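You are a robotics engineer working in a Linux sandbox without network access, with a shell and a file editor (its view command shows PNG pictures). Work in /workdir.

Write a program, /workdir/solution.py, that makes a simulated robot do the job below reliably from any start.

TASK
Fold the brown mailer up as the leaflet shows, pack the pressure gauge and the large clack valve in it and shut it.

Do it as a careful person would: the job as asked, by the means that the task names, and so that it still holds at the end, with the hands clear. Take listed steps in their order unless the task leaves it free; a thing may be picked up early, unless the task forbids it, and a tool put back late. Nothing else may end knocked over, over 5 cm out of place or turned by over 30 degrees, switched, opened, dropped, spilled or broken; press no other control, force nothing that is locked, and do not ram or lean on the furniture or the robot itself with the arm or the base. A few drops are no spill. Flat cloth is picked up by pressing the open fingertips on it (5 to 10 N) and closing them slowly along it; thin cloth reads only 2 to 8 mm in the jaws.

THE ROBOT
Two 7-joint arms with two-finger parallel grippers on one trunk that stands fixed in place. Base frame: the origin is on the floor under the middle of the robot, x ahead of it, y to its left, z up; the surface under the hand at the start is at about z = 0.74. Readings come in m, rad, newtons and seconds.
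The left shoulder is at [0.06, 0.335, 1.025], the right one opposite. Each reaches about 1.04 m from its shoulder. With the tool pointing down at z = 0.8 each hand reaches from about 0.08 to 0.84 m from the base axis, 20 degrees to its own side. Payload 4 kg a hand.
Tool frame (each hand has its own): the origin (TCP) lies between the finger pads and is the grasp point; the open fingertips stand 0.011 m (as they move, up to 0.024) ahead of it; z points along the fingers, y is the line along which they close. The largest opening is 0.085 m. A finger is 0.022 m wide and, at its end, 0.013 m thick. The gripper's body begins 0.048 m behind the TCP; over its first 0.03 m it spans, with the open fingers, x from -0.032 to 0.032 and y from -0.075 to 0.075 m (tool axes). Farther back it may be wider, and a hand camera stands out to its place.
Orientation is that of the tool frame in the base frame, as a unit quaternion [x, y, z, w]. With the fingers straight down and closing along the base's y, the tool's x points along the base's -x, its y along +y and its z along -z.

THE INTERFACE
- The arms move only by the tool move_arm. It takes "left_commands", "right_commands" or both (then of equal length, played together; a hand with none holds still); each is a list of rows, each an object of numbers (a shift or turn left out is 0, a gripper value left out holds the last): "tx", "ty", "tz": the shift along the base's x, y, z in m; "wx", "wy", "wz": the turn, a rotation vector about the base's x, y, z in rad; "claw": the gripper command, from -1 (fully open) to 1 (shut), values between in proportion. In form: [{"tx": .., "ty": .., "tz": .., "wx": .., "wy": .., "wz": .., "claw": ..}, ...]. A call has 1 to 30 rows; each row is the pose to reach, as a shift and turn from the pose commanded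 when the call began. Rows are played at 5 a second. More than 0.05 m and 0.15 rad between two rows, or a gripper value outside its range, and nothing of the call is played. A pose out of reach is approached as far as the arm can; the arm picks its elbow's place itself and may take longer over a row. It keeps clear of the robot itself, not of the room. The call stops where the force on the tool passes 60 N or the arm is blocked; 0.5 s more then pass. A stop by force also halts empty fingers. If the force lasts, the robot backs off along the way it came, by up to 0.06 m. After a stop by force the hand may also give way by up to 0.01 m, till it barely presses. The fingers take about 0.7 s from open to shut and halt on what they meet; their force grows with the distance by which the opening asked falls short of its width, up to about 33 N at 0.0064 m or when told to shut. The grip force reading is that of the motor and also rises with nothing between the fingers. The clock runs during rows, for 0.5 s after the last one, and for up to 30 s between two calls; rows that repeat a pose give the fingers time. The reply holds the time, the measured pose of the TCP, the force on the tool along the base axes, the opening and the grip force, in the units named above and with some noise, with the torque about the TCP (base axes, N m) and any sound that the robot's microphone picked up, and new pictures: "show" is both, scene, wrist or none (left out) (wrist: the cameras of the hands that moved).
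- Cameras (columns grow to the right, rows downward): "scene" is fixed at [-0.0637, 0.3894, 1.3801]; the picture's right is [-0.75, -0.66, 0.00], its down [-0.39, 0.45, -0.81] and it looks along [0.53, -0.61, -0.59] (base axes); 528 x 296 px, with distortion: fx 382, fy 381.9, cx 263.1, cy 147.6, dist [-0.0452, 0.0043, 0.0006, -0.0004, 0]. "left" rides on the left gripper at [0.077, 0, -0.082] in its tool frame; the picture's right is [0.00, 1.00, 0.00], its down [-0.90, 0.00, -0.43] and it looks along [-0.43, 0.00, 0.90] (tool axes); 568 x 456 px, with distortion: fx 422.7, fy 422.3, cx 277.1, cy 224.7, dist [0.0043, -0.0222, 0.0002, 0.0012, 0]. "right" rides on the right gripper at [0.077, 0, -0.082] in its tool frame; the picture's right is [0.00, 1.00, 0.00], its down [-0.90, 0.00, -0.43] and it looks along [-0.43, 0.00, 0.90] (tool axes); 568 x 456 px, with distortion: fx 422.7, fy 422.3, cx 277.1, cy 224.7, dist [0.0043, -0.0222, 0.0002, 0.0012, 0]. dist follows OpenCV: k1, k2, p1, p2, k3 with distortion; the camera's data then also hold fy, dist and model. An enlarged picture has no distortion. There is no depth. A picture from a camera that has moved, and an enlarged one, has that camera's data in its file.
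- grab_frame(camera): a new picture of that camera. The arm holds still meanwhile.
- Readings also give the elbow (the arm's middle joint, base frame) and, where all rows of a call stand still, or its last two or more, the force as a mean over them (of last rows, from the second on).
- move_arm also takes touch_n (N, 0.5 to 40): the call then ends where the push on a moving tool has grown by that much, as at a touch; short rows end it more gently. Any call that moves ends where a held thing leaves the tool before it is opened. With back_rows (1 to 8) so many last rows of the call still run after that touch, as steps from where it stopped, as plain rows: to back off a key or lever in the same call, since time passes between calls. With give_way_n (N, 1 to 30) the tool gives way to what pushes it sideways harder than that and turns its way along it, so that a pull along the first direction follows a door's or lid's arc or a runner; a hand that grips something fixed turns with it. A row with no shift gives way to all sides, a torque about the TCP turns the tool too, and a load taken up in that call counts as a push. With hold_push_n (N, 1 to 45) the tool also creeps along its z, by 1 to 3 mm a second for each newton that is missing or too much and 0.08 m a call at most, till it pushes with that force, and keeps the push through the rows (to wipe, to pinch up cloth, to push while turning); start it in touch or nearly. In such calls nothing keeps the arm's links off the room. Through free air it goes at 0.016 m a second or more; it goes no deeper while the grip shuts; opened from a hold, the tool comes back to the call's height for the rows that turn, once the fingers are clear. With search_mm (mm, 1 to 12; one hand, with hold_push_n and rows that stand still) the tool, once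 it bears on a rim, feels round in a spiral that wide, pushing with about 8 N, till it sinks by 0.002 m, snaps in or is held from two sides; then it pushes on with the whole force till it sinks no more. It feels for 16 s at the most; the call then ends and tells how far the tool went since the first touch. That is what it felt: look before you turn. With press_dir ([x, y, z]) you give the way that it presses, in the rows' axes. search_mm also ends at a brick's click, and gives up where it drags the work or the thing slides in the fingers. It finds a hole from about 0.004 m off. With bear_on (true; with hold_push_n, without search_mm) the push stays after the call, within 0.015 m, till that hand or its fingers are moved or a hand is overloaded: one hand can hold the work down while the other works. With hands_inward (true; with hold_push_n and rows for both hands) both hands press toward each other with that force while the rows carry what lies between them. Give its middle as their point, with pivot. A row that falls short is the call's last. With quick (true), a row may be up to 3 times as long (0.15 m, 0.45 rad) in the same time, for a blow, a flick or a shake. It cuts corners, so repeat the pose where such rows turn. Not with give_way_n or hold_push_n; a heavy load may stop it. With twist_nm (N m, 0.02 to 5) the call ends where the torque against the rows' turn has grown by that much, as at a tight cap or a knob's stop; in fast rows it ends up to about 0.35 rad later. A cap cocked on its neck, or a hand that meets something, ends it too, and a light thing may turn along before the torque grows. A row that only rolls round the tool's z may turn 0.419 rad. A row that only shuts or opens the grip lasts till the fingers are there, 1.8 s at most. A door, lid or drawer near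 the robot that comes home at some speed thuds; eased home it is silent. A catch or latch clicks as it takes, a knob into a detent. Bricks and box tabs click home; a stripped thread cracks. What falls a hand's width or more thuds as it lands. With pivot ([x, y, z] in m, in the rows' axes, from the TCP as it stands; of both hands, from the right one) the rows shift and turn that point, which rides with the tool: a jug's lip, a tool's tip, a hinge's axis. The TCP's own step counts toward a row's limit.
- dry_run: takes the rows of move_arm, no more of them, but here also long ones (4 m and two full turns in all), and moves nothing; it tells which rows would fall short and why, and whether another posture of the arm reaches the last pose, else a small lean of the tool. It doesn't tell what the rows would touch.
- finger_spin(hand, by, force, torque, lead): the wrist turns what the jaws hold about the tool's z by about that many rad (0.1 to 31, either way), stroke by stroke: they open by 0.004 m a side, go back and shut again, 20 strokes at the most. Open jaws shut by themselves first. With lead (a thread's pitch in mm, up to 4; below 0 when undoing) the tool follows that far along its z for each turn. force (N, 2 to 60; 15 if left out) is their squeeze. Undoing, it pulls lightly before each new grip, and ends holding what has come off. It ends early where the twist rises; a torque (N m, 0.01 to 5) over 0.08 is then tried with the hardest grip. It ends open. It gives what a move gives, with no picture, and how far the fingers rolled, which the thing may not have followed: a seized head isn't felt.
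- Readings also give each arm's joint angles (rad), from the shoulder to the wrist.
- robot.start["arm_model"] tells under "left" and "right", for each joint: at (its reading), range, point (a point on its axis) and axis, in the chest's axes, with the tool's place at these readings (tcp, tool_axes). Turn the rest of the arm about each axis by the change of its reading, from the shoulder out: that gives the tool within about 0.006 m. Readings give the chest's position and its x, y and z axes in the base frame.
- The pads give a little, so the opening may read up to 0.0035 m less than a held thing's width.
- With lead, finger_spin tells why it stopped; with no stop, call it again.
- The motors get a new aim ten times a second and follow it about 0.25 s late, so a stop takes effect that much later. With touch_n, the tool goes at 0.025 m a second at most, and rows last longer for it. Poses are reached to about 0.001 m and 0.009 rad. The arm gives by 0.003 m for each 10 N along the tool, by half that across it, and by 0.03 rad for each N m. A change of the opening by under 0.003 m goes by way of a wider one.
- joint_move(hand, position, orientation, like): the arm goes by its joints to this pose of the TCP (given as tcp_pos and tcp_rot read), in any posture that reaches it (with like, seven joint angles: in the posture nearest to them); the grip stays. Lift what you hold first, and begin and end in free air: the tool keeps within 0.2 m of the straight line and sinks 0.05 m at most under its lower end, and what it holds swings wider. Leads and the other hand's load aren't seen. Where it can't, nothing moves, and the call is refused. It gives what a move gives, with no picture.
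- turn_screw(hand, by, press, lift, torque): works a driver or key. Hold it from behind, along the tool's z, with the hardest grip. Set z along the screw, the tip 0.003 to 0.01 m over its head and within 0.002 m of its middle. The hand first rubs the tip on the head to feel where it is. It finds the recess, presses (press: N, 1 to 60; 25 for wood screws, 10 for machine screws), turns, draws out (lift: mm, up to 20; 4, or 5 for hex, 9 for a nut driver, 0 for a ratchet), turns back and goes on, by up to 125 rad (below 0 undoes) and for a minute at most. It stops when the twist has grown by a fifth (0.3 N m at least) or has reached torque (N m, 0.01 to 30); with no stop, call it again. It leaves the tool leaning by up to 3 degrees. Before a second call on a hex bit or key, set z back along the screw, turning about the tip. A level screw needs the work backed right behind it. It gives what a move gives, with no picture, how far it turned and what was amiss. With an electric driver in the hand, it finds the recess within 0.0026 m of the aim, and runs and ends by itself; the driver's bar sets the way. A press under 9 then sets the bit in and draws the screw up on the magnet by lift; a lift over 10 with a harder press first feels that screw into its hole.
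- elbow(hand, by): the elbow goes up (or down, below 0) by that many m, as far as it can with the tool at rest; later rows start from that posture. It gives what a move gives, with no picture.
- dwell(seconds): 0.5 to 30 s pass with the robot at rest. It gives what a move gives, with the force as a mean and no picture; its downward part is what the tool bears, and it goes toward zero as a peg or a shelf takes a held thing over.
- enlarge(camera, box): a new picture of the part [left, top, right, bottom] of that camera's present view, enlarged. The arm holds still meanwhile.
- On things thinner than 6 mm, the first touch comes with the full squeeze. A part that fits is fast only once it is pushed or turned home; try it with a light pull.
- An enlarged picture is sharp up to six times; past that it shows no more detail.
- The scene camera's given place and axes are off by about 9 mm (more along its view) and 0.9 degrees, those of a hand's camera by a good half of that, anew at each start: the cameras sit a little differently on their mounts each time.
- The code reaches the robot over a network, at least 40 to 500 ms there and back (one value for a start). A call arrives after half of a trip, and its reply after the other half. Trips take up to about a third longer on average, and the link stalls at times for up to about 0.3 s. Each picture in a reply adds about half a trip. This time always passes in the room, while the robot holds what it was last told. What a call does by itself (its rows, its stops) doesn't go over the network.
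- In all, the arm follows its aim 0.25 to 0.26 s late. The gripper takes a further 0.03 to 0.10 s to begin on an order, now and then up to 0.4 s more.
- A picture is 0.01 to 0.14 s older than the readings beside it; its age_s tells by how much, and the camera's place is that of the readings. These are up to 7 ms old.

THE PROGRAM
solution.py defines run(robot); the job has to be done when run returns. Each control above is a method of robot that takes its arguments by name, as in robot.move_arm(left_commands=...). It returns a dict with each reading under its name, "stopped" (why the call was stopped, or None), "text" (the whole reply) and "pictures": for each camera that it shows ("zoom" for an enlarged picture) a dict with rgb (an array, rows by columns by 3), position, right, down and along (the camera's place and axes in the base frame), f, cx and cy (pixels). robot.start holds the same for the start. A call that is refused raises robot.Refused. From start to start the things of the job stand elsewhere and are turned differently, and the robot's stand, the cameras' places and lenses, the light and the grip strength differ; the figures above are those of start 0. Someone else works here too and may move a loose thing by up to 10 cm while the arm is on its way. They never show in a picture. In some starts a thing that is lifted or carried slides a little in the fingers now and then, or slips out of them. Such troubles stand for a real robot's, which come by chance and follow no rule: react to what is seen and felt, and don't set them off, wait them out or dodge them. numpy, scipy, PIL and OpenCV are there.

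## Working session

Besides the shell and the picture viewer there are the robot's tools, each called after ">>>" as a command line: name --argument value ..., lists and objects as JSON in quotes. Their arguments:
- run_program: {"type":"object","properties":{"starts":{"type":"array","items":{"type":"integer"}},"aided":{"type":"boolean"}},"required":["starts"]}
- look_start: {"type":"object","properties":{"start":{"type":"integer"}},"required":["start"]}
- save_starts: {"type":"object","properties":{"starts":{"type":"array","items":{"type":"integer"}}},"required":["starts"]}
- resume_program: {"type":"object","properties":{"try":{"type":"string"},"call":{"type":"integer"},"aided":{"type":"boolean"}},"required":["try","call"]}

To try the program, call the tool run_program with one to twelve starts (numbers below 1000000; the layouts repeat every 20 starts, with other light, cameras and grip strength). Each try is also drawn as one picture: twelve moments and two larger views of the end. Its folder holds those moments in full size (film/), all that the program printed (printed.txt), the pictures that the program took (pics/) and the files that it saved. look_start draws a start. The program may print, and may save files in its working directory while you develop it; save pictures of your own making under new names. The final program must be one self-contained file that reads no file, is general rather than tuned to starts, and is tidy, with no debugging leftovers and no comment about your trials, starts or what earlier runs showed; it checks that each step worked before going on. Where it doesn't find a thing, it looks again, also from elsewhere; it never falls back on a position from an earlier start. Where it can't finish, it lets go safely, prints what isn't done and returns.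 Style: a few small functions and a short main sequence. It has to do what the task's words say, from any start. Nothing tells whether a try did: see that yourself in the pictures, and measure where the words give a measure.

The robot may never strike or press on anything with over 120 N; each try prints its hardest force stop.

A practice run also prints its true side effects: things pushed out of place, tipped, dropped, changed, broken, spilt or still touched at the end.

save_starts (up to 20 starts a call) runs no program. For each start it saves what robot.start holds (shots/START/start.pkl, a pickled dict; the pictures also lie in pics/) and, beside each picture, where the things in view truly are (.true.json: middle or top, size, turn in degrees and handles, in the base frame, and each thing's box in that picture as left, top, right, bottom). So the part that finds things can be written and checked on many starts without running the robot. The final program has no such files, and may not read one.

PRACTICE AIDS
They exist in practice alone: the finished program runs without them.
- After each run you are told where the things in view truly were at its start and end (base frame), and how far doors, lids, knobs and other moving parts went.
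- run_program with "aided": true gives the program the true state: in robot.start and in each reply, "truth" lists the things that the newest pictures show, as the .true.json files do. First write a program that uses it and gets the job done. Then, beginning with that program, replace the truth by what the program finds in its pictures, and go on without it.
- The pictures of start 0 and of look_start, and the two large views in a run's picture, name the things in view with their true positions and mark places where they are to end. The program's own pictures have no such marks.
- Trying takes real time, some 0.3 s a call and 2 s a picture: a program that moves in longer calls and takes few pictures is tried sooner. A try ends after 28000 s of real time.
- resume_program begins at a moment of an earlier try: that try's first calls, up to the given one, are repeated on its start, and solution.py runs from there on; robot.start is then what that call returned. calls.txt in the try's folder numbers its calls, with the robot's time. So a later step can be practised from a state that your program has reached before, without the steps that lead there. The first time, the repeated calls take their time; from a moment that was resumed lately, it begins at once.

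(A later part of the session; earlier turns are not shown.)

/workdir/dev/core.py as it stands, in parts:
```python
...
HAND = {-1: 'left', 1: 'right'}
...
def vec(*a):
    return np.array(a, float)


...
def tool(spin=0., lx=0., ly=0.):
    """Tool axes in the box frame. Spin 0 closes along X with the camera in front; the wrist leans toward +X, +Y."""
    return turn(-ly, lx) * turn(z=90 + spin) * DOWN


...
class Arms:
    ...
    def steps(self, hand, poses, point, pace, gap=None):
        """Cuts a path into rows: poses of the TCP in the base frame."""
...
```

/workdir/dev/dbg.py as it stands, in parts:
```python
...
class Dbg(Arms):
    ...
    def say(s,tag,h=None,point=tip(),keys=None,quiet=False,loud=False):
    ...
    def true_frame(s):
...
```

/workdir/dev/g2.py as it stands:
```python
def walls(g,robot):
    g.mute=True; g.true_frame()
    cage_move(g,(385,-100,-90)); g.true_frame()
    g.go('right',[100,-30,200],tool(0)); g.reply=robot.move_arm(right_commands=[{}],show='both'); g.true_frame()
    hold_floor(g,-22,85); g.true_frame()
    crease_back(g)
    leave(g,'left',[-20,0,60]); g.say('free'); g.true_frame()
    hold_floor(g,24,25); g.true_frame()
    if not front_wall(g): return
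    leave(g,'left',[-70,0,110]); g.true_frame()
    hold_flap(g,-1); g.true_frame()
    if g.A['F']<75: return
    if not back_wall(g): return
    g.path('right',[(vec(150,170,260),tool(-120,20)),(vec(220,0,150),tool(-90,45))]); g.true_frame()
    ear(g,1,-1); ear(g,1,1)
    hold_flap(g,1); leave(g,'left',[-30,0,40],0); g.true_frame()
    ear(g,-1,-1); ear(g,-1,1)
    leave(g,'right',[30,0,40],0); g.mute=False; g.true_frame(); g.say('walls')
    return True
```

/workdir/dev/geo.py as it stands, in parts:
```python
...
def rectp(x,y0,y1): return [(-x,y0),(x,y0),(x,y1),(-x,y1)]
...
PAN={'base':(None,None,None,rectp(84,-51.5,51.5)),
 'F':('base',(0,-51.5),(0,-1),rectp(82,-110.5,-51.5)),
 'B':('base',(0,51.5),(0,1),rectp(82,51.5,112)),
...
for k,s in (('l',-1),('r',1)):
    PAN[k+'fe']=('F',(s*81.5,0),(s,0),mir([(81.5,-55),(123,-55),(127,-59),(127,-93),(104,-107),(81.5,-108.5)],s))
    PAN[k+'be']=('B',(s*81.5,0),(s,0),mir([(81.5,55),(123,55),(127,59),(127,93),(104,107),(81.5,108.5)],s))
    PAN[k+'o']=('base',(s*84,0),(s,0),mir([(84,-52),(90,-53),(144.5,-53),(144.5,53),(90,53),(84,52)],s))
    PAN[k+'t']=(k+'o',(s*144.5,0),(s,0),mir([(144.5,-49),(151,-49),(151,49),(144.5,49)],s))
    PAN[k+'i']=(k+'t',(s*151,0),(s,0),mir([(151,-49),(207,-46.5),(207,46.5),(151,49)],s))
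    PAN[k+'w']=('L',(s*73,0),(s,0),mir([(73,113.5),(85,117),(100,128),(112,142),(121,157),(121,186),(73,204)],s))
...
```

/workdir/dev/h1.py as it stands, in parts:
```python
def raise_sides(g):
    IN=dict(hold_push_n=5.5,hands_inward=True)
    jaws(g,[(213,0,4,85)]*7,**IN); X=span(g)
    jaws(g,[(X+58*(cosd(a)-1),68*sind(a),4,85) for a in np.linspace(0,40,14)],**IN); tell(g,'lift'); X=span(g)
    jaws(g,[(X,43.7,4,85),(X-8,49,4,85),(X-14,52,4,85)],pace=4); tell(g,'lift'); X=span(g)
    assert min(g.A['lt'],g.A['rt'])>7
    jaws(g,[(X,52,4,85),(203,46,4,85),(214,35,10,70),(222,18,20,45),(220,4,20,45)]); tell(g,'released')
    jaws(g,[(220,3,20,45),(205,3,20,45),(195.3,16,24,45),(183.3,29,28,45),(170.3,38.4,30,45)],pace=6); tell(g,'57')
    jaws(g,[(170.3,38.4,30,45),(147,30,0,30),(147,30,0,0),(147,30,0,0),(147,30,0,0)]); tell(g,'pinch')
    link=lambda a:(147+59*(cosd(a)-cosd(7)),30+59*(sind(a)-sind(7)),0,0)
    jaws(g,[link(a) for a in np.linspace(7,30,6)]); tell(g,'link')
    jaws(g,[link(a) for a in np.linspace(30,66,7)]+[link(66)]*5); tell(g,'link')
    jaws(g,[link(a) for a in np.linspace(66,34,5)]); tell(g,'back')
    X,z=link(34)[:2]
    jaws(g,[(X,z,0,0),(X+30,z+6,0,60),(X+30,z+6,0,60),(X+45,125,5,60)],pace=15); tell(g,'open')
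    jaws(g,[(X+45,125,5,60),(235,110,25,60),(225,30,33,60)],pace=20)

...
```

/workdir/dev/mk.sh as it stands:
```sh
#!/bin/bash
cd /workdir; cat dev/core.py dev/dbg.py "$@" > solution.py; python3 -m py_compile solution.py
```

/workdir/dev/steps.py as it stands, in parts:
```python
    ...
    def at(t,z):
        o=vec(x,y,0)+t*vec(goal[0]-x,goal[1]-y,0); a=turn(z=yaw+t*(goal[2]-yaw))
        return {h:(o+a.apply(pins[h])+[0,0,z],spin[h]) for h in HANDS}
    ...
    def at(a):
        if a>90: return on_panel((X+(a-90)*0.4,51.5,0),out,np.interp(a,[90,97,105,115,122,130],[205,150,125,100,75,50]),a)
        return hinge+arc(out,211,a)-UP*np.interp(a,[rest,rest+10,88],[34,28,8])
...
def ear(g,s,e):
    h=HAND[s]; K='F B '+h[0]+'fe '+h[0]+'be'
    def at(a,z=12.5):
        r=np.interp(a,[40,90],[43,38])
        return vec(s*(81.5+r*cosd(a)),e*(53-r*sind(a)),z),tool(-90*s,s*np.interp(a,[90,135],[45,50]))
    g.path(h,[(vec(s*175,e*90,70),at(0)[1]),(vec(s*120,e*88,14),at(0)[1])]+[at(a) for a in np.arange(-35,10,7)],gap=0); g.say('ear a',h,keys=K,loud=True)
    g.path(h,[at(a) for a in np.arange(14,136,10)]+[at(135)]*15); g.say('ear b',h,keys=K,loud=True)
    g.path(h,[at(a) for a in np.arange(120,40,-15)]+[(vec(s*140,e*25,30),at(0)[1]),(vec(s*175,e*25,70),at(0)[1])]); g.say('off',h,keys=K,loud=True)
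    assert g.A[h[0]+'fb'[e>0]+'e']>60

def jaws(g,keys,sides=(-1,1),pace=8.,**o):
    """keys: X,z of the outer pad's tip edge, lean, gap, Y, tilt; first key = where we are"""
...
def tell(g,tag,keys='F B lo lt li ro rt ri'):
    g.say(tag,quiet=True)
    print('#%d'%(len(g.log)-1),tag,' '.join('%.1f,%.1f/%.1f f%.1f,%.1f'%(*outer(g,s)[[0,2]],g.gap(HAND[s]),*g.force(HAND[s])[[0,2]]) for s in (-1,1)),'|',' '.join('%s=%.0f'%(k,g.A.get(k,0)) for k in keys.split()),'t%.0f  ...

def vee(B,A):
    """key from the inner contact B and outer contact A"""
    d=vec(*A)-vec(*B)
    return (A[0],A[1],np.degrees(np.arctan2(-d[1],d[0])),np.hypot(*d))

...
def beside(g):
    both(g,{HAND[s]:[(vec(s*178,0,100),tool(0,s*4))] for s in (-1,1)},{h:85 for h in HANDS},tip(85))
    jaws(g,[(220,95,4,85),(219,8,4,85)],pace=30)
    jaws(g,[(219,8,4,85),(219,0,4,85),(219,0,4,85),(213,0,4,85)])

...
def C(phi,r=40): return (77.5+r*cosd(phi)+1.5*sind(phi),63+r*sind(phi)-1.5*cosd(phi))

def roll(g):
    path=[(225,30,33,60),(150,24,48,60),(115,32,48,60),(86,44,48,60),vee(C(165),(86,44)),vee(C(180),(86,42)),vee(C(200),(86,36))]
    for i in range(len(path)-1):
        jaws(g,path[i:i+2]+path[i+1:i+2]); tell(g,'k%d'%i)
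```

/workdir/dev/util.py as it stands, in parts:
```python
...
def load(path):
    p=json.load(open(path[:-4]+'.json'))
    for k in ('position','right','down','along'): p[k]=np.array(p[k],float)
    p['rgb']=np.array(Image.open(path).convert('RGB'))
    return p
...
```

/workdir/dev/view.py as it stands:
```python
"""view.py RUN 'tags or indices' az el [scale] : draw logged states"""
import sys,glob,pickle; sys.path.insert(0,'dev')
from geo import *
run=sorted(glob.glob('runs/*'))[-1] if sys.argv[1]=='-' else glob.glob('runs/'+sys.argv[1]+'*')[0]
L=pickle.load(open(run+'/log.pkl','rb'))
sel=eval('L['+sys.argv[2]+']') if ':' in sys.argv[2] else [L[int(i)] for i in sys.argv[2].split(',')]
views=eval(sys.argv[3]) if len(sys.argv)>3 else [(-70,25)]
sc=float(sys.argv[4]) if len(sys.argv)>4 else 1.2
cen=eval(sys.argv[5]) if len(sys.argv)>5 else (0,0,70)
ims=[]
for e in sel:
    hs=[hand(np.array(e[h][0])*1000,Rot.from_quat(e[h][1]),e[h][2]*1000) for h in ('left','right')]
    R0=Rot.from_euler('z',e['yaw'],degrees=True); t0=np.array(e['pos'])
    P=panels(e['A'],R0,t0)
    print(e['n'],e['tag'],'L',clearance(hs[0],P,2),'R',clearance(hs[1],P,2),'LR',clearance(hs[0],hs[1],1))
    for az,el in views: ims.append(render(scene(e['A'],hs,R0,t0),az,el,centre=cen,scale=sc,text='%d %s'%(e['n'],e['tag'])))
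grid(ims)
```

>>> run_program --starts '[10]' --aided true

```text
start 10: the program ran to its end; ended at 65 s after 33 calls; force stops 0; side effects: mailer right inner is still touched; mailer left side is still touched; mailer left inner is still touched; picture: runs/051_start10/film.png
truly, at the start (base frame, m): brown mailer middle [0.492, -0.15, 0.741], turned -96.0 degrees; pressure gauge middle [0.338, 0.173, 0.748], turned 37.0 degrees; brown mailer inside top [0.496, -0.151, 0.743], turned -96.0 degrees; large clack valve middle [0.559, 0.204, 0.749], turned -147.0 degrees; brown mailer back wall middle [0.574, -0.158, 0.741], turned to -0.0 degrees (shut 90.0, open 0.0); whistle bowl middle [0.577, 0.395, 0.799], turned -90.0 degrees; brown mailer right outer wall middle [0.481, -0.264, 0.741], turned to -0.0 degrees (shut 90.0, open 0.0); brown mailer right back ear middle [0.562, -0.26, 0.741], turned to 0.0 degrees (shut 90.0, open 0.0); whistle disc middle [0.509, 0.393, 0.758], turned -90.0 degrees; brown mailer front wall middle [0.411, -0.142, 0.741], turned to 0.0 degrees (shut 90.0, open 0.0); brown mailer right wall top middle [0.478, -0.298, 0.741], turned to -0.0 degrees (shut 90.0, open 0.0); brown mailer right front ear middle [0.402, -0.244, 0.741], turned to -0.0 degrees (shut 90.0, open 0.0); brown mailer right inner wall middle [0.474, -0.33, 0.741], turned to -0.0 degrees (shut 90.0, open 0.0); brown mailer left inner wall middle [0.51, 0.03, 0.741], turned to -0.0 degrees (shut 90.0, open 0.0); brown mailer lid middle [0.654, -0.166, 0.741], turned to -0.0 degrees (shut 90.0, open 0.0); brown mailer right lid wing middle [0.645, -0.26, 0.741], turned to 0.0 degrees (shut 90.0, open 0.0)
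truly, at the end (base frame, m): brown mailer middle [0.408, -0.112, 0.742], turned -89.0 degrees; large clack valve middle [0.559, 0.204, 0.749], turned -147.0 degrees; brown mailer right wall top middle [0.409, -0.187, 0.802], turned to 94.2 degrees (shut 90.0, open 0.0); brown mailer left inner wall middle [0.407, -0.041, 0.772], turned to 9.8 degrees (shut 90.0, open 0.0); brown mailer left wall top middle [0.407, -0.024, 0.8], turned to 146.2 degrees (shut 90.0, open 0.0); brown mailer left outer wall middle [0.407, -0.025, 0.773], turned to 83.2 degrees (shut 90.0, open 0.0); brown mailer right inner wall middle [0.409, -0.156, 0.792], turned to 11.0 degrees (shut 90.0, open 0.0); brown mailer right outer wall middle [0.409, -0.193, 0.772], turned to 94.1 degrees (shut 90.0, open 0.0); brown mailer left front ear middle [0.326, -0.01, 0.743], turned to 0.6 degrees (shut 90.0, open 0.0); brown mailer left back ear middle [0.487, -0.008, 0.743], turned to 0.6 degrees (shut 90.0, open 0.0); brown mailer right front ear middle [0.329, -0.215, 0.742], turned to 0.4 degrees (shut 90.0, open 0.0); brown mailer right back ear middle [0.49, -0.213, 0.742], turned to 0.4 degrees (shut 90.0, open 0.0); brown mailer front wall middle [0.326, -0.113, 0.742], turned to 0.2 degrees (shut 90.0, open 0.0); brown mailer back wall middle [0.49, -0.11, 0.742], turned to 0.0 degrees (shut 90.0, open 0.0); brown mailer left lid wing middle [0.569, -0.015, 0.742], turned to 0.4 degrees (shut 90.0, open 0.0); brown mailer right lid wing middle [0.572, -0.204, 0.742], turned to 0.3 degrees (shut 90.0, open 0.0)
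truly, parts that move: brown mailer back wall turns from 90 (shut) to 0 (open) degrees: -0 at the start, -0 to -0 on the way, 0 at the end; brown mailer right outer wall turns from 90 (shut) to 0 (open) degrees: -0 at the start, -0 to 97.4 on the way, 94.1 at the end; brown mailer right back ear turns from 90 (shut) to 0 (open) degrees: 0 at the start, 0 to 0.4 on the way, 0.4 at the end; brown mailer front wall turns from 90 (shut) to 0 (open) degrees: 0 at the start, -0.1 to 0.2 on the way, 0.2 at the end; brown mailer right wall top turns from 90 (shut) to 0 (open) degrees: -0 at the start, -0 to 94.2 on the way, 94.2 at the end; brown mailer right front ear turns from 90 (shut) to 0 (open) degrees: -0 at the start, -0.2 to 0.4 on the way, 0.4 at the end; brown mailer right inner wall turns from 90 (shut) to 0 (open) degrees: -0 at the start, -0 to 17.7 on the way, 11 at the end; brown mailer left inner wall turns from 90 (shut) to 0 (open) degrees: -0 at the start, -1.4 to 16.7 on the way, 9.8 at the end
-200.9,42.6/85.3 f-4.3,1.1 201.7,44.1/85.2 f4.1,0.9 | F=-0 B=-0 lo=7 lt=13 li=13 ro=7 rt=13 ri=13 t20 box 1,1,-0/-0
#1 lift -187.1,53.5/85.3 f-2.7,1.1 187.5,52.8/85.5 f4.7,2.7 | F=0 B=0 lo=0 lt=35 li=17 ro=-0 rt=34 ri=18 t22 box -0,1,-0/-0
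#2 released -218.1,4.7/44.8 f-0.2,0.1 218.5,4.3/44.8 f0.3,0.4 | F=0 B=0 lo=0 lt=12 li=2 ro=0 rt=11 ri=2 t24 box -1,1,-0/-0
#3 57 -168.7,39.3/45.3 f-0.9,-0.9 168.4,38.0/45.2 f0.1,0.0 | F=0 B=0 lo=13 lt=29 li=12 ro=12 rt=28 ri=13 t27 box -1,2,1/-0
#4 pinch -145.9,31.3/2.8 f-2.3,0.7 145.9,29.9/3.3 f3.5,0.1 | F=0 B=-0 lo=9 lt=75 li=6 ro=8 rt=74 ri=7 t30 box 0,3,-0/-0
#5 link -138.5,53.3/2.8 f-2.2,-0.2 138.2,51.7/3.3 f1.6,-1.6 | F=0 B=0 lo=32 lt=54 li=4 ro=28 rt=55 ri=6 t32 box -1,2,1/-0
#6 link -110.5,77.6/3.1 f-1.5,-0.1 110.8,76.4/3.3 f1.0,-0.1 | F=0 B=0 lo=67 lt=25 li=-1 ro=63 rt=26 ri=0 t35 box -1,3,1/-0
#7 back -135.1,56.8/2.7 f-2.2,2.2 135.3,56.1/2.7 f2.1,1.5 | F=0 B=0 lo=35 lt=51 li=4 ro=35 rt=49 ri=5 t36 box 0,3,-0/-0
#8 open -180.2,126.4/60.4 f0.3,-0.4 179.9,125.0/60.4 f-0.4,0.1 | F=0 B=-0 lo=32 lt=40 li=4 ro=30 rt=40 ri=5 t41 box -1,2,-0/-0
#9 k0 -148.6,25.8/60.4 f-0.7,1.6 147.7,23.6/60.4 f1.0,1.6 | F=0 B=-0 lo=58 lt=64 li=7 ro=52 rt=68 ri=9 t46 box -2,2,-0/-0
#10 k1 -112.8,32.9/60.4 f0.3,1.1 112.7,31.4/60.8 f1.1,1.2 | F=0 B=0 lo=82 lt=61 li=7 ro=77 rt=64 ri=9 t48 box -2,2,-0/-0
#11 k2 -84.2,44.8/60.6 f-0.5,-0.1 83.9,43.8/60.8 f0.8,0.9 | F=0 B=0 lo=92 lt=51 li=6 ro=90 rt=53 ri=8 t50 box -1,3,2/-0
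#12 k3 -83.9,45.3/56.4 f-0.2,1.5 83.8,44.4/56.8 f0.9,0.4 | F=0 B=0 lo=93 lt=65 li=8 ro=90 rt=67 ri=10 t52 box -1,3,-0/-0
#13 k4 -83.7,43.2/56.4 f0.0,1.1 83.1,41.4/56.8 f-0.1,1.3 | F=0 B=0 lo=94 lt=74 li=10 ro=91 rt=77 ri=11 t54 box -1,3,-0/-0
#14 k5 -83.7,36.7/48.8 f0.7,0.8 83.3,35.4/49.5 f0.4,1.1 | F=0 B=0 lo=95 lt=91 li=12 ro=94 rt=93 ri=13 t55 box -1,3,-0/-0
#15 in0 -83.9,34.7/43.4 f1.1,1.9 83.4,35.4/49.5 f-0.5,1.6 | lo=94 lt=109 li=11 t57 box -1,3,-0/-0
#16 in1 -83.4,28.3/30.0 f-0.3,2.0 83.3,35.4/49.5 f0.1,0.9 | lo=91 lt=130 li=10 t58 box 1,3,-0/-0
#17 in2 -83.8,26.9/23.5 f-1.7,4.7 83.7,35.2/49.6 f0.8,0.6 | lo=87 lt=143 li=10 t60 box 3,3,-0/-0
#18 in3 -84.6,27.0/23.3 f0.4,3.7 83.3,35.4/49.6 f0.7,1.1 | lo=87 lt=143 li=10 t61 box 3,3,-0/-0
#19 in4 -84.7,27.6/22.5 f2.3,2.7 83.2,35.4/49.2 f-0.2,0.8 | lo=86 lt=148 li=5 t62 box 2,3,1/-0
#20 in5 -86.9,27.8/22.5 f2.3,2.8 83.2,35.4/49.2 f-0.1,0.8 | lo=86 lt=148 li=5 t63 box 0,3,1/-0
#21 open -91.0,24.0/26.3 f1.4,0.9 83.3,35.4/49.2 f-0.7,1.6 | lo=83 lt=146 li=10 t65 box 0,3,1/-0
```

```bash
cd /workdir; python3 - <<'E'
import re
s=open('dev/geo.py').read()
s=s.replace("[(81.5,-55),(123,-55),(127,-59),(127,-93),(104,-107),(81.5,-108.5)]","[(81.5,-55),(124.5,-55),(128.5,-59),(128.5,-94),(105,-108.3),(81.5,-109.8)]")
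s=s.replace("[(81.5,55),(123,55),(127,59),(127,93),(104,107),(81.5,108.5)]","[(81.5,55),(124.5,55),(128.5,59),(128.5,94),(105,108.3),(81.5,109.8)]")
s=s.replace("(207,-46.5),(207,46.5)","(209.5,-46.5),(209.5,46.5)").replace("rectp(82,-110.5,-51.5)","rectp(82,-112,-51.5)")
open('dev/geo.py','w').write(s)
E
python3 dev/view.py 050 26,32,35 "[(-90,89),(-60,25)]" 1.6 "(0,0,40)"
```

```text
26 ear b L [(-1.7, 'pad-', 'li'), (-1.7, 'pad-', 'lt')] R [(-0.1, 'back-', 'rfe'), (-0.0, 'pad-', 'rfe')] LR []
32 ear b L [(-0.4, 'back+', 'lfe'), (-0.1, 'pad+', 'lfe')] R [(-1.0, 'pad-', 'ri'), (-0.9, 'pad-', 'rt')] LR []
35 ear b L [(-0.4, 'pad+', 'base'), (-0.4, 'pad-', 'base')] R [(-1.9, 'pad+', 'ri'), (-1.9, 'pad+', 'rt')] LR []
```

View /workdir/my/a.png

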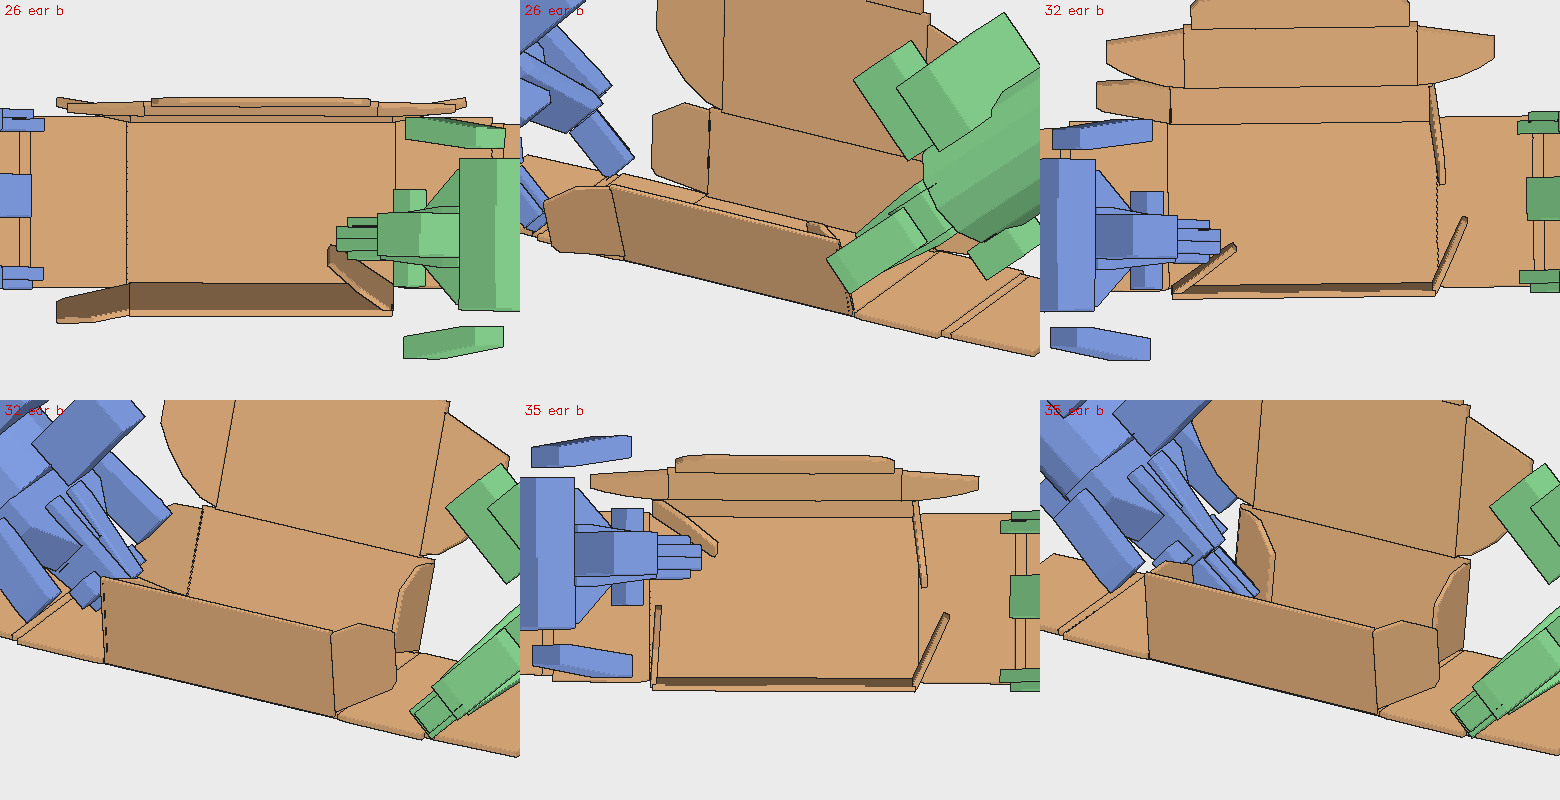

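```bash
cd /workdir; python3 - <<'E'
s=open('dev/steps.py').read()
i=s.index('def raise_sides'); j=s.index('def C(')
h=open('dev/h1.py').read()
s=s[:i]+h[:h.index('def run')]+s[j:]
s=s.replace("def at(a,z=12.5)","def at(a,z=14)").replace("np.arange(14,136,10)]+[at(135)]*15","np.arange(14,130,10)]+[at(130)]*15").replace("np.interp(a,[90,135],[45,50])","45")
s=s.replace("g.say('ear a',h,keys=K,loud=True)","g.say('ear a',h,keys=K)").replace("g.say('off',h,keys=K,loud=True)","g.say('off',h,keys=K)")
s+='''
def trim(g):
    h='left'; R=tool(90)
    g.path(h,[(vec(-150,-60,130),tool(90,-20)),(vec(-30,-95,100),R),(vec(-30,-90,45),R)])
    g.path(h,[(vec(-30,-70,45),R),(vec(-30,-59,45),R),(vec(-30,-59,45),R)],pace=6); g.say('trimF',h,keys='F B',loud=True)
    g.path(h,[(vec(-30,-85,45),R),(vec(-30,-85,100),R),(vec(-30,-40,240),R),(vec(-30,160,240),R),(vec(-30,160,185),R)])
    g.path(h,[(vec(-30,80,188),R),(vec(-30,45,195),R),(vec(-30,45,195),R)],pace=12); g.say('trimB',h,keys='F B L T',loud=True)
    g.path(h,[(vec(-30,90,195),R),(vec(-30,90,245),R),(vec(-170,20,245),tool(45)),(vec(-178,0,130),tool(0))])
'''
open('dev/steps.py','w').write(s)
s=open('dev/g2.py').read()
s=s.replace("ear(g,-1,-1); ear(g,-1,1)\n","ear(g,-1,-1); ear(g,-1,1); trim(g)\n")
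open('dev/g2.py','w').write(s)
E
cat > dev/g3.py <<'E'
def run(robot):
    g=Dbg(robot)
    if not walls(g,robot): return
    beside(g); raise_sides(g); roll(g)
    path=[vee(C(200),(86,36)),vee(C(220),(86,34)),(86,27,4,30),(86,24,0,22),(86,24,0,17),(86,24,0,13),(86,24,0,8)]
    for s in (-1,1):
        k=HAND[s][0]; K='F B %so %st %si'%(k,k,k)
        for i in range(len(path)-1):
            jaws(g,path[i:i+2]+path[i+1:i+2],sides=(s,)); tell(g,'in%d'%i,K)
        jaws(g,[(86,24,0,8),(90,24,0,22),(90,24,0,22),(90,24,0,22)],sides=(s,)); tell(g,'open',K)
        if g.A[k+'t']+g.A[k+'i']<172: return
        jaws(g,[(90,24,0,22),(90,24,0,22)],sides=(s,))
E
dev/mk.sh dev/steps.py dev/g2.py dev/g3.py
```

```text
(no output)
```

>>> run_program --starts '[10]' --aided true

```text
start 10: the program ran to its end; ended at 254 s after 105 calls; force stops 0; side effects: mailer right inner is still touched; mailer left side is still touched; mailer left inner is still touched; picture: runs/052_start10/film.png
truly, at the start (base frame, m): brown mailer middle [0.492, -0.15, 0.741], turned -96.0 degrees; pressure gauge middle [0.338, 0.173, 0.748], turned 37.0 degrees; brown mailer inside top [0.496, -0.151, 0.743], turned -96.0 degrees; large clack valve middle [0.559, 0.204, 0.749], turned -147.0 degrees; brown mailer back wall middle [0.574, -0.158, 0.741], turned to -0.0 degrees (shut 90.0, open 0.0); whistle bowl middle [0.577, 0.395, 0.799], turned -90.0 degrees; brown mailer right outer wall middle [0.481, -0.264, 0.741], turned to -0.0 degrees (shut 90.0, open 0.0); brown mailer right back ear middle [0.562, -0.26, 0.741], turned to 0.0 degrees (shut 90.0, open 0.0); whistle disc middle [0.509, 0.393, 0.758], turned -90.0 degrees; brown mailer front wall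 middle [0.411, -0.142, 0.741], turned to 0.0 degrees (shut 90.0, open 0.0); brown mailer right wall top middle [0.478, -0.298, 0.741], turned to -0.0 degrees (shut 90.0, open 0.0); brown mailer right front ear middle [0.402, -0.244, 0.741], turned to -0.0 degrees (shut 90.0, open 0.0); brown mailer right inner wall middle [0.474, -0.33, 0.741], turned to -0.0 degrees (shut 90.0, open 0.0); brown mailer left inner wall middle [0.51, 0.03, 0.741], turned to -0.0 degrees (shut 90.0, open 0.0); brown mailer lid middle [0.654, -0.166, 0.741], turned to -0.0 degrees (shut 90.0, open 0.0); brown mailer right lid wing middle [0.645, -0.26, 0.741], turned to 0.0 degrees (shut 90.0, open 0.0)
truly, at the end (base frame, m): brown mailer middle [0.416, -0.112, 0.741], turned -91.0 degrees; pressure gauge middle [0.338, 0.173, 0.748], turned 37.0 degrees; large clack valve middle [0.559, 0.204, 0.749], turned -147.0 degrees; brown mailer left inner wall middle [0.417, -0.043, 0.779], turned to 113.4 degrees (shut 90.0, open 0.0); brown mailer right wall top middle [0.414, -0.195, 0.804], turned to 73.8 degrees (shut 90.0, open 0.0); brown mailer left outer wall middle [0.418, -0.028, 0.772], turned to 89.6 degrees (shut 90.0, open 0.0); brown mailer left wall top middle [0.417, -0.03, 0.805], turned to 47.6 degrees (shut 90.0, open 0.0); brown mailer right inner wall middle [0.414, -0.163, 0.795], turned to 37.3 degrees (shut 90.0, open 0.0); brown mailer right outer wall middle [0.414, -0.196, 0.772], turned to 86.9 degrees (shut 90.0, open 0.0); brown mailer left front ear middle [0.381, -0.031, 0.775], turned to 89.4 degrees (shut 90.0, open 0.0); brown mailer left back ear middle [0.451, -0.032, 0.774], turned to 89.4 degrees (shut 90.0, open 0.0); brown mailer right front ear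 middle [0.377, -0.191, 0.775], turned to 89.5 degrees (shut 90.0, open 0.0); brown mailer right lid wing middle [0.48, -0.207, 0.851], turned to 0.3 degrees (shut 90.0, open 0.0); brown mailer front wall middle [0.357, -0.11, 0.771], turned to 76.2 degrees (shut 90.0, open 0.0); brown mailer back wall middle [0.472, -0.113, 0.772], turned to 81.5 degrees (shut 90.0, open 0.0); brown mailer left lid wing middle [0.485, -0.019, 0.851], turned to 0.4 degrees (shut 90.0, open 0.0)
truly, parts that move: brown mailer back wall turns from 90 (shut) to 0 (open) degrees: -0 at the start, -0 to 148.2 on the way, 81.5 at the end; brown mailer right outer wall turns from 90 (shut) to 0 (open) degrees: -0 at the start, -0.1 to 90.3 on the way, 86.9 at the end; brown mailer right back ear turns from 90 (shut) to 0 (open) degrees: 0 at the start, -27.8 to 144.9 on the way, 88.8 at the end; brown mailer front wall turns from 90 (shut) to 0 (open) degrees: 0 at the start, -0.1 to 147.2 on the way, 76.2 at the end; brown mailer right wall top turns from 90 (shut) to 0 (open) degrees: -0 at the start, -0.9 to 75 on the way, 73.8 at the end; brown mailer right front ear turns from 90 (shut) to 0 (open) degrees: -0 at the start, -28.6 to 142.3 on the way, 89.5 at the end; brown mailer right inner wall turns from 90 (shut) to 0 (open) degrees: -0 at the start, -0 to 38.4 on the way, 37.3 at the end; brown mailer left inner wall turns from 90 (shut) to 0 (open) degrees: -0 at the start, -1.7 to 121.7 on the way, 113.4 at the end
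/44.9 f-1.5,-0.2 168.3,38.7/45.5 f1.9,0.4 | F=88 B=88 lo=13 lt=30 li=12 ro=12 rt=26 ri=12 t216 box -3,0,1/0
#44 pinch -145.7,30.3/2.6 f-3.8,-0.1 145.9,30.4/2.8 f3.1,-0.2 | F=88 B=88 lo=9 lt=76 li=5 ro=8 rt=75 ri=7 t220 box -0,0,-0/0
#45 link -136.9,53.0/2.6 f-2.6,-0.2 137.8,52.8/2.8 f3.3,-0.3 | F=88 B=88 lo=32 lt=54 li=4 ro=30 rt=54 ri=6 t221 box -0,0,1/0
#46 link -110.6,77.7/2.6 f-1.3,0.5 110.8,75.9/2.8 f1.1,-0.4 | F=88 B=88 lo=69 lt=23 li=-2 ro=61 rt=28 ri=1 t224 box -3,0,1/0
#47 back -135.0,56.2/2.6 f-1.7,0.5 135.3,56.1/2.8 f0.9,0.5 | F=88 B=88 lo=35 lt=50 li=4 ro=34 rt=50 ri=6 t226 box -0,0,-0/0
#48 open -180.0,126.1/60.8 f0.5,-0.1 180.6,125.3/60.9 f0.9,0.0 | F=88 B=88 lo=33 lt=40 li=4 ro=29 rt=40 ri=6 t229 box -0,0,-0/0
#49 k0 -148.2,24.5/60.8 f-0.6,2.0 147.7,24.1/60.9 f1.1,2.1 | F=88 B=88 lo=60 lt=64 li=7 ro=50 rt=71 ri=10 t236 box -3,0,-0/0
#50 k1 -112.9,32.9/60.8 f-1.3,1.9 113.3,31.6/60.9 f1.0,0.3 | F=88 B=88 lo=83 lt=59 li=7 ro=73 rt=69 ri=9 t238 box -3,0,-0/-1
#51 k2 -85.7,44.2/61.3 f-3.0,-0.8 85.0,43.2/61.1 f1.9,-0.2 | F=88 B=88 lo=89 lt=54 li=6 ro=89 rt=55 ri=8 t240 box -0,0,2/-1
#52 k3 -84.3,44.8/56.1 f-1.1,0.7 84.4,43.6/56.5 f1.9,2.0 | F=88 B=88 lo=90 lt=64 li=13 ro=90 rt=65 ri=14 t241 box -0,0,-0/0
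#53 k4 -84.7,42.8/56.4 f-2.1,2.3 84.2,42.5/56.5 f0.5,2.5 | F=88 B=88 lo=90 lt=70 li=19 ro=90 rt=70 ri=20 t243 box -0,0,-0/0
   stopped: stopped in row 3 (right hand): the held thing left the tool; the commanded 
#54 k5 -84.4,39.3/49.0 f-0.5,1.1 84.3,37.5/49.2 f0.6,1.6 | F=88 B=88 lo=90 lt=71 li=36 ro=90 rt=71 ri=38 t244 box -0,0,-0/0
#55 in0 -86.0,33.8/43.5 f0.6,1.0 84.1,37.8/48.9 f-0.0,1.3 | F=88 B=81 lo=89 lt=68 li=62 t246 box -0,0,-0/0
   stopped: stopped in row 3 (left hand): the held thing left the tool; the commanded p
#56 in1 -86.5,28.6/30.3 f-0.1,0.9 83.8,38.3/48.6 f-0.9,1.5 | F=88 B=81 lo=88 lt=64 li=85 t248 box -1,1,-0/0
   stopped: stopped in row 2 (left hand): the held thing left the tool; the commanded p
#57 in2 -86.1,24.3/23.4 f0.1,-0.3 83.8,38.8/48.6 f0.8,1.7 | F=88 B=81 lo=89 lt=57 li=104 t249 box -1,1,-0/0
#58 in3 -85.9,24.1/19.5 f-0.4,-0.7 84.1,39.0/48.7 f0.4,2.2 | F=88 B=82 lo=89 lt=56 li=109 t250 box -1,1,1/0
#59 in4 -86.4,24.4/16.6 f-0.1,-0.6 83.6,38.9/48.5 f-1.5,0.3 | F=88 B=82 lo=90 lt=56 li=114 t251 box -1,1,1/0
#60 in5 -86.6,24.3/9.4 f-0.2,0.0 84.0,38.9/48.5 f0.0,2.0 | F=88 B=82 lo=90 lt=58 li=122 t252 box -2,1,1/0
#61 open -89.5,24.8/22.2 f1.9,1.8 84.1,38.9/48.5 f-0.3,2.3 | F=76 B=82 lo=90 lt=47 li=114 t254 box -4,1,-0/0
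```

```bash
cd /workdir; ls runs/052_start10/film runs/052_start10/pics; head -22 runs/052_start10/printed.txt | cut -c1-170; python3 - <<'E'
import json
d=json.load(open('shots/10/pics/000_scene.true.json'))
for x in (d if isinstance(d,list) else d['things']):
    if 'right' in x['name'] or 'front wall' in x['name'] or 'inside' in x['name']: print({k:v for k,v in x.items() if k!='box'})
E
```

```text
runs/052_start10/film:
00_0s.png
01_15s.png
02_32s.png
03_49s.png
04_69s.png
05_87s.png
06_100s.png
07_121s.png
08_152s.png
09_187s.png
10_221s.png
11_254s.png

runs/052_start10/pics:
000_left.json
000_left.png
000_right.json
000_right.png
000_scene.json
000_scene.png
006_right.json
006_right.png
006_scene.json
006_scene.png
#14 stop from 145 t69 c31 r 54,-8,30.3 f 0.8,-6.4,8.7 | B=18 F=147 lfe=-29 rfe=-29 box 0,1,-0/0/0
#15 off t71 c32 r 54,-82,90.4 f 0.5,0.0,0.6 | B=18 F=87 lfe=-13 rfe=-13 box 0,1,-0/0/0
#23 stop from 141 t114 c47 r -22,11,27.5 f 1.2,2.7,9.5 | B=148 F=87 lbe=-28 lfe=-13 li=2 rbe=-28 rfe=-13 box 0,-1,-0/-0/0
#24 off t118 c48 r -40,172,260.7 f -0.5,-0.6,-0.5 | B=87 F=87 lbe=-12 lfe=-13 li=2 rbe=-28 rfe=-13 box 0,-1,1/-0/0
#26 ear b t131 c51 r 57,-21,14.1 f 0.3,0.0,0.0 | B=87 F=76 rbe=-12 rfe=142 box -0,1,1/-0/0
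#29 ear b t143 c54 r 57,26,14.5 f -0.4,-0.2,0.5 | B=73 F=76 rbe=145 rfe=80 box -0,1,1/-0/0
   stopped: stopped in row 4 (left hand): the held thing left the tool; the commanded p
#32 ear b t164 c63 l -58,-24,13.1 f 0.2,0.9,1.9 | B=73 F=73 lbe=-12 lfe=144 box 0,0,1/-0/0
#35 ear b t176 c66 l -57,25,13.6 f -1.2,-1.0,1.5 | B=73 F=73 lbe=144 lfe=81 box -0,1,1/-0/0
#37 trimF t183 c69 l -30,-61,44.0 f -1.6,-5.7,2.2 | B=73 F=93 box -0,2,1/-0/0
#38 trimB t190 c71 l -29,45,195.3 f -0.6,-0.3,0.0 | B=93 F=88 L=5 T=1 box -0,2,1/-0/0
   stopped: stopped in row 4 (right hand): the held thing left the tool; the commanded 
   frame 414.8 -116.0 -91.3 n5
#39 walls t197 c75 l -177,-2,129.4 f -0.3,-0.5,0.3 r 165,-1,84.5 f -0.1,-0.4,-0.7 | B=88 F=88 L=5 lbe=81 lfe=64 rbe=81 rfe=64 box -0,0,1/0/0
#40 lift -202.1,42.8/84.9 f-5.4,1.4 201.3,42.6/83.7 f4.3,1.6 | F=88 B=88 lo=7 lt=13 li=13 ro=7 rt=13 ri=13 t209 box -1,-1,-0/0
#41 lift -188.1,52.7/84.9 f-3.9,2.2 188.1,52.2/84.6 f4.3,3.7 | F=88 B=88 lo=-0 lt=36 li=16 ro=-0 rt=33 ri=18 t211 box -1,0,-0/0
#42 released -218.3,4.1/44.6 f0.5,0.9 218.3,4.3/45.5 f0.7,2.4 | F=88 B=88 lo=0 lt=13 li=2 ro=0 rt=11 ri=3 t213 box -2,0,-0/0
#43 57 -168.1,39.2/44.9 f-1.5,-0.2 168.3,38.7/45.5 f1.9,0.4 | F=88 B=88 lo=13 lt=30 li=12 ro=12 rt=26 ri=12 t216 box -3,0,1/0
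#44 pinch -145.7,30.3/2.6 f-3.8,-0.1 145.9,30.4/2.8 f3.1,-0.2 | F=88 B=88 lo=9 lt=76 li=5 ro=8 rt=75 ri=7 t220 box -0,0,-0/0
#45 link -136.9,53.0/2.6 f-2.6,-0.2 137.8,52.8/2.8 f3.3,-0.3 | F=88 B=88 lo=32 lt=54 li=4 ro=30 rt=54 ri=6 t221 box -0,0,1/0
#46 link -110.6,77.7/2.6 f-1.3,0.5 110.8,75.9/2.8 f1.1,-0.4 | F=88 B=88 lo=69 lt=23 li=-2 ro=61 rt=28 ri=1 t224 box -3,0,1/0
#47 back -135.0,56.2/2.6 f-1.7,0.5 135.3,56.1/2.8 f0.9,0.5 | F=88 B=88 lo=35 lt=50 li=4 ro=34 rt=50 ri=6 t226 box -0,0,-0/0
{'name': 'brown mailer inside', 'top': [0.496, -0.151, 0.743], 'size': [0.122, 0.076], 'yaw': -96.0}
{'name': 'brown mailer right outer wall', 'centre': [0.481, -0.264, 0.741], 'moves': 'turns', 'axis': [-1.0, 0.1, 0.0], 'pivot': [0.484, -0.233, 0.741], 'now': -0.0, 'shut_open': [90.0, 0.0]}
{'name': 'brown mailer right back ear', 'centre': [0.562, -0.26, 0.741], 'handles': [[0.557, -0.277, 0.741]], 'moves': 'turns', 'axis': [-1.0, 0.1, 0.0], 'pivot': [0.567, -0.238, 0.741], 'now': 0.0, 'shut_open': [90.0, 0.0]}
{'name': 'brown mailer front wall', 'centre': [0.411, -0.142, 0.741], 'moves': 'turns', 'axis': [0.1, 1.0, 0.0], 'pivot': [0.441, -0.145, 0.741], 'now': 0.0, 'shut_open': [90.0, 0.0]}
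{'name': 'brown mailer right wall top', 'centre': [0.478, -0.298, 0.741], 'moves': 'turns', 'axis': [-1.0, 0.1, 0.0], 'pivot': [0.478, -0.294, 0.741], 'now': -0.0, 'shut_open': [90.0, 0.0]}
{'name': 'brown mailer right front ear', 'centre': [0.402, -0.244, 0.741], 'handles': [[0.404, -0.262, 0.741]], 'moves': 'turns', 'axis': [-1.0, 0.1, 0.0], 'pivot': [0.402, -0.222, 0.741], 'now': -0.0, 'shut_open': [90.0, 0.0]}
{'name': 'brown mailer right inner wall', 'centre': [0.474, -0.33, 0.741], 'handles': [[0.472, -0.353, 0.741]], 'moves': 'turns', 'axis': [-1.0, 0.1, 0.0], 'pivot': [0.477, -0.301, 0.741], 'now': -0.0, 'shut_open': [90.0, 0.0]}
{'name': 'brown mailer right lid wing', 'centre': [0.645, -0.26, 0.741], 'handles': [[0.652, -0.283, 0.741]], 'moves': 'turns', 'axis': [-1.0, 0.1, 0.0], 'pivot': [0.645, -0.238, 0.741], 'now': 0.0, 'shut_open': [90.0, 0.0]}
```

```bash
cd /workdir; tail -22 runs/052_start10/calls.txt | cut -c1-110; cat dev/sheet.py; python3 - <<'E'
import json,glob,numpy as np
acc={}
for k in range(20):
  seen={}
  for f in glob.glob('shots/%d/pics/*.true.json'%k):
    d=json.load(open(f))
    for x in (d if isinstance(d,list) else d['things']): seen[x['name']]=x
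  P={'front wall':(0,-51.5),'back wall':(0,51.5),'left outer wall':(-84,0),'right outer wall':(84,0),'left inner wall':(-151,0),'right inner wall':(151,0),'lid':(0,112)}
  A=[P[n[13:]] for n in seen if n[13:] in P]; B=[seen[n]['pivot'][:2] for n in seen if n[13:] in P]
  if len(A)<4: continue
  A=np.array(A)@[1,1j];B=1000*np.array(B)@[1,1j]
  r=np.sum((B-B.mean())*np.conj(A-A.mean())); r/=abs(r); c=B.mean()-r*A.mean()
  for n,x in seen.items():
    if not n.startswith('brown mailer '): continue
    for key in ('centre','pivot','handles'):
      if key in x:
        v=x[key] if key!='handles' else x[key][0]
        q=(1000*(v[0]+1j*v[1])-c)/r
        acc.setdefault((n[13:].replace('left ','').replace('right ',''),key),[]).append((abs(q.real),q.imag))
for k,v in sorted(acc.items()): print(k,len(v),np.round(np.mean(v,0),2),np.round(np.std(v,0),2))
E
```

```text
84 210.9 s move_arm
85 213.4 s move_arm
86 216.4 s move_arm
87 219.7 s move_arm
88 221.4 s move_arm
89 224.3 s move_arm
90 225.7 s move_arm
91 229.2 s move_arm
92 232.0 s move_arm
93 235.7 s move_arm
94 238.3 s move_arm
95 240.0 s move_arm
96 241.4 s move_arm
97 242.7 s move_arm
98 244.1 s move_arm
99 246.1 s move_arm
100 247.5 s move_arm
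101 249.2 s move_arm
102 250.3 s move_arm
103 251.3 s move_arm
104 252.4 s move_arm
105 253.9 s move_arm
import sys,glob,os
from PIL import Image,ImageDraw
def sheet(fs,out='my/a.png',cols=3,w=528):
    ims=[Image.open(f).convert('RGB') for f in fs]
    ims=[i.resize((w,int(i.height*w/i.width))) for i in ims]
    h=max(i.height for i in ims)
    S=Image.new('RGB',(w*cols,h*((len(ims)+cols-1)//cols)))
    for k,(i,f) in enumerate(zip(ims,fs)):
        ImageDraw.Draw(i).text((3,3),os.path.basename(f),fill=(255,255,0)); S.paste(i,(w*(k%cols),h*(k//cols)))
    S.save(out)
if __name__=='__main__':
    run=sorted(glob.glob('runs/*'))[-1] if sys.argv[1]=='-' else glob.glob('runs/'+sys.argv[1]+'*')[0]
    fs=[f for f in sorted(glob.glob(run+'/pics/*'+(sys.argv[2] if len(sys.argv)>2 else 'zoom')+'*.png')) if '/000_' not in f]
    if len(sys.argv)>3: fs=eval('fs['+sys.argv[3]+']')
    print(run,len(fs)); sheet(fs,cols=int(sys.argv[4]) if len(sys.argv)>4 else 3)
('back ear', 'centre') 18 [102.38  80.42] [0.29 0.32]
('back ear', 'handles') 18 [119.4   76.62] [0.36 0.32]
('back ear', 'pivot') 18 [79.87 82.67] [0.22 0.39]
('back wall', 'centre') 15 [ 0.24 82.06] [0.15 0.26]
('back wall', 'pivot') 15 [ 0.16 51.19] [0.09 0.31]
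('front ear', 'centre') 15 [102.56 -80.56] [0.39 0.23]
('front ear', 'handles') 15 [119.69 -76.58] [0.38 0.33]
('front ear', 'pivot') 15 [ 80.19 -82.84] [0.38 0.4 ]
('front wall', 'centre') 7 [  0.2  -81.76] [0.13 0.15]
('front wall', 'pivot') 7 [  0.17 -51.73] [0.15 0.2 ]
('inner wall', 'centre') 20 [ 1.8091e+02 -6.0000e-02] [0.26 0.44]
('inner wall', 'handles') 20 [2.033e+02 5.000e-02] [0.39 0.47]
('inner wall', 'pivot') 20 [1.5115e+02 6.0000e-02] [0.32 0.22]
('lid', 'centre') 14 [  0.36 162.29] [0.18 0.25]
('lid', 'pivot') 14 [  0.23 112.37] [0.18 0.22]
('lid wing', 'centre') 19 [ 94.3  162.34] [0.3  0.41]
('lid wing', 'handles') 19 [115.96 172.45] [0.45 0.37]
('lid wing', 'pivot') 19 [ 72.07 160.74] [0.38 0.26]
('outer wall', 'centre') 18 [ 1.1417e+02 -5.0000e-02] [0.31 0.25]
('outer wall', 'pivot') 18 [83.45 -0.  ] [0.2  0.21]
('tuck flap', 'centre') 8 [  0.5  238.95] [0.28 0.28]
('tuck flap', 'handles') 8 [  0.53 258.01] [0.42 0.29]
('tuck flap', 'pivot') 8 [  0.4  212.01] [0.18 0.36]
('wall top', 'centre') 16 [1.4791e+02 4.0000e-02] [0.35 0.38]
('wall top', 'pivot') 16 [ 1.445e+02 -2.000e-02] [0.38 0.44]
```

```bash
cd /workdir
cat > dev/h2.py <<'E'
def peek(g,h,p,half=22):
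    c=g.robot.grab_frame(camera=h)['pictures'][h]
    d=(g.origin+g.axes.apply(p))/1000-c['position']; z=d@c['along']
    u,v=c['cx']+c['f']*(d@c['right'])/z,c['cy']+c['f']*(d@c['down'])/z; w=c['f']*half/1000/z; hh=w*456/568
    u=np.clip(u,w,568-w); v=np.clip(v,hh,456-hh)
    return g.robot.enlarge(camera=h,box=[int(u-w),int(v-hh),int(u+w),int(v+hh)])
def run(robot):
    g=Dbg(robot); g.reply=robot.move_arm(left_commands=[{}],right_commands=[{}],show='both'); g.true_frame(); tell(g,'start')
    if g.A['F']<80: return
    path=[(225,30,33,60),(150,24,48,60),(115,32,48,60),(86,44,48,60),vee(C(165),(86,44)),vee(C(180),(86,42)),vee(C(200),(86,36)),vee(C(220),(86,34)),(86,27,4,30),(86,24,0,22)]
    for i in range(len(path)-1):
        jaws(g,path[i:i+2]+path[i+1:i+2],sides=(-1,1) if i<6 else (-1,)); tell(g,'k%d'%i)
        if i>=2: peek(g,'left',(-80,-45,62))
E
dev/mk.sh dev/steps.py dev/h2.py
```

```text
(no output)
```

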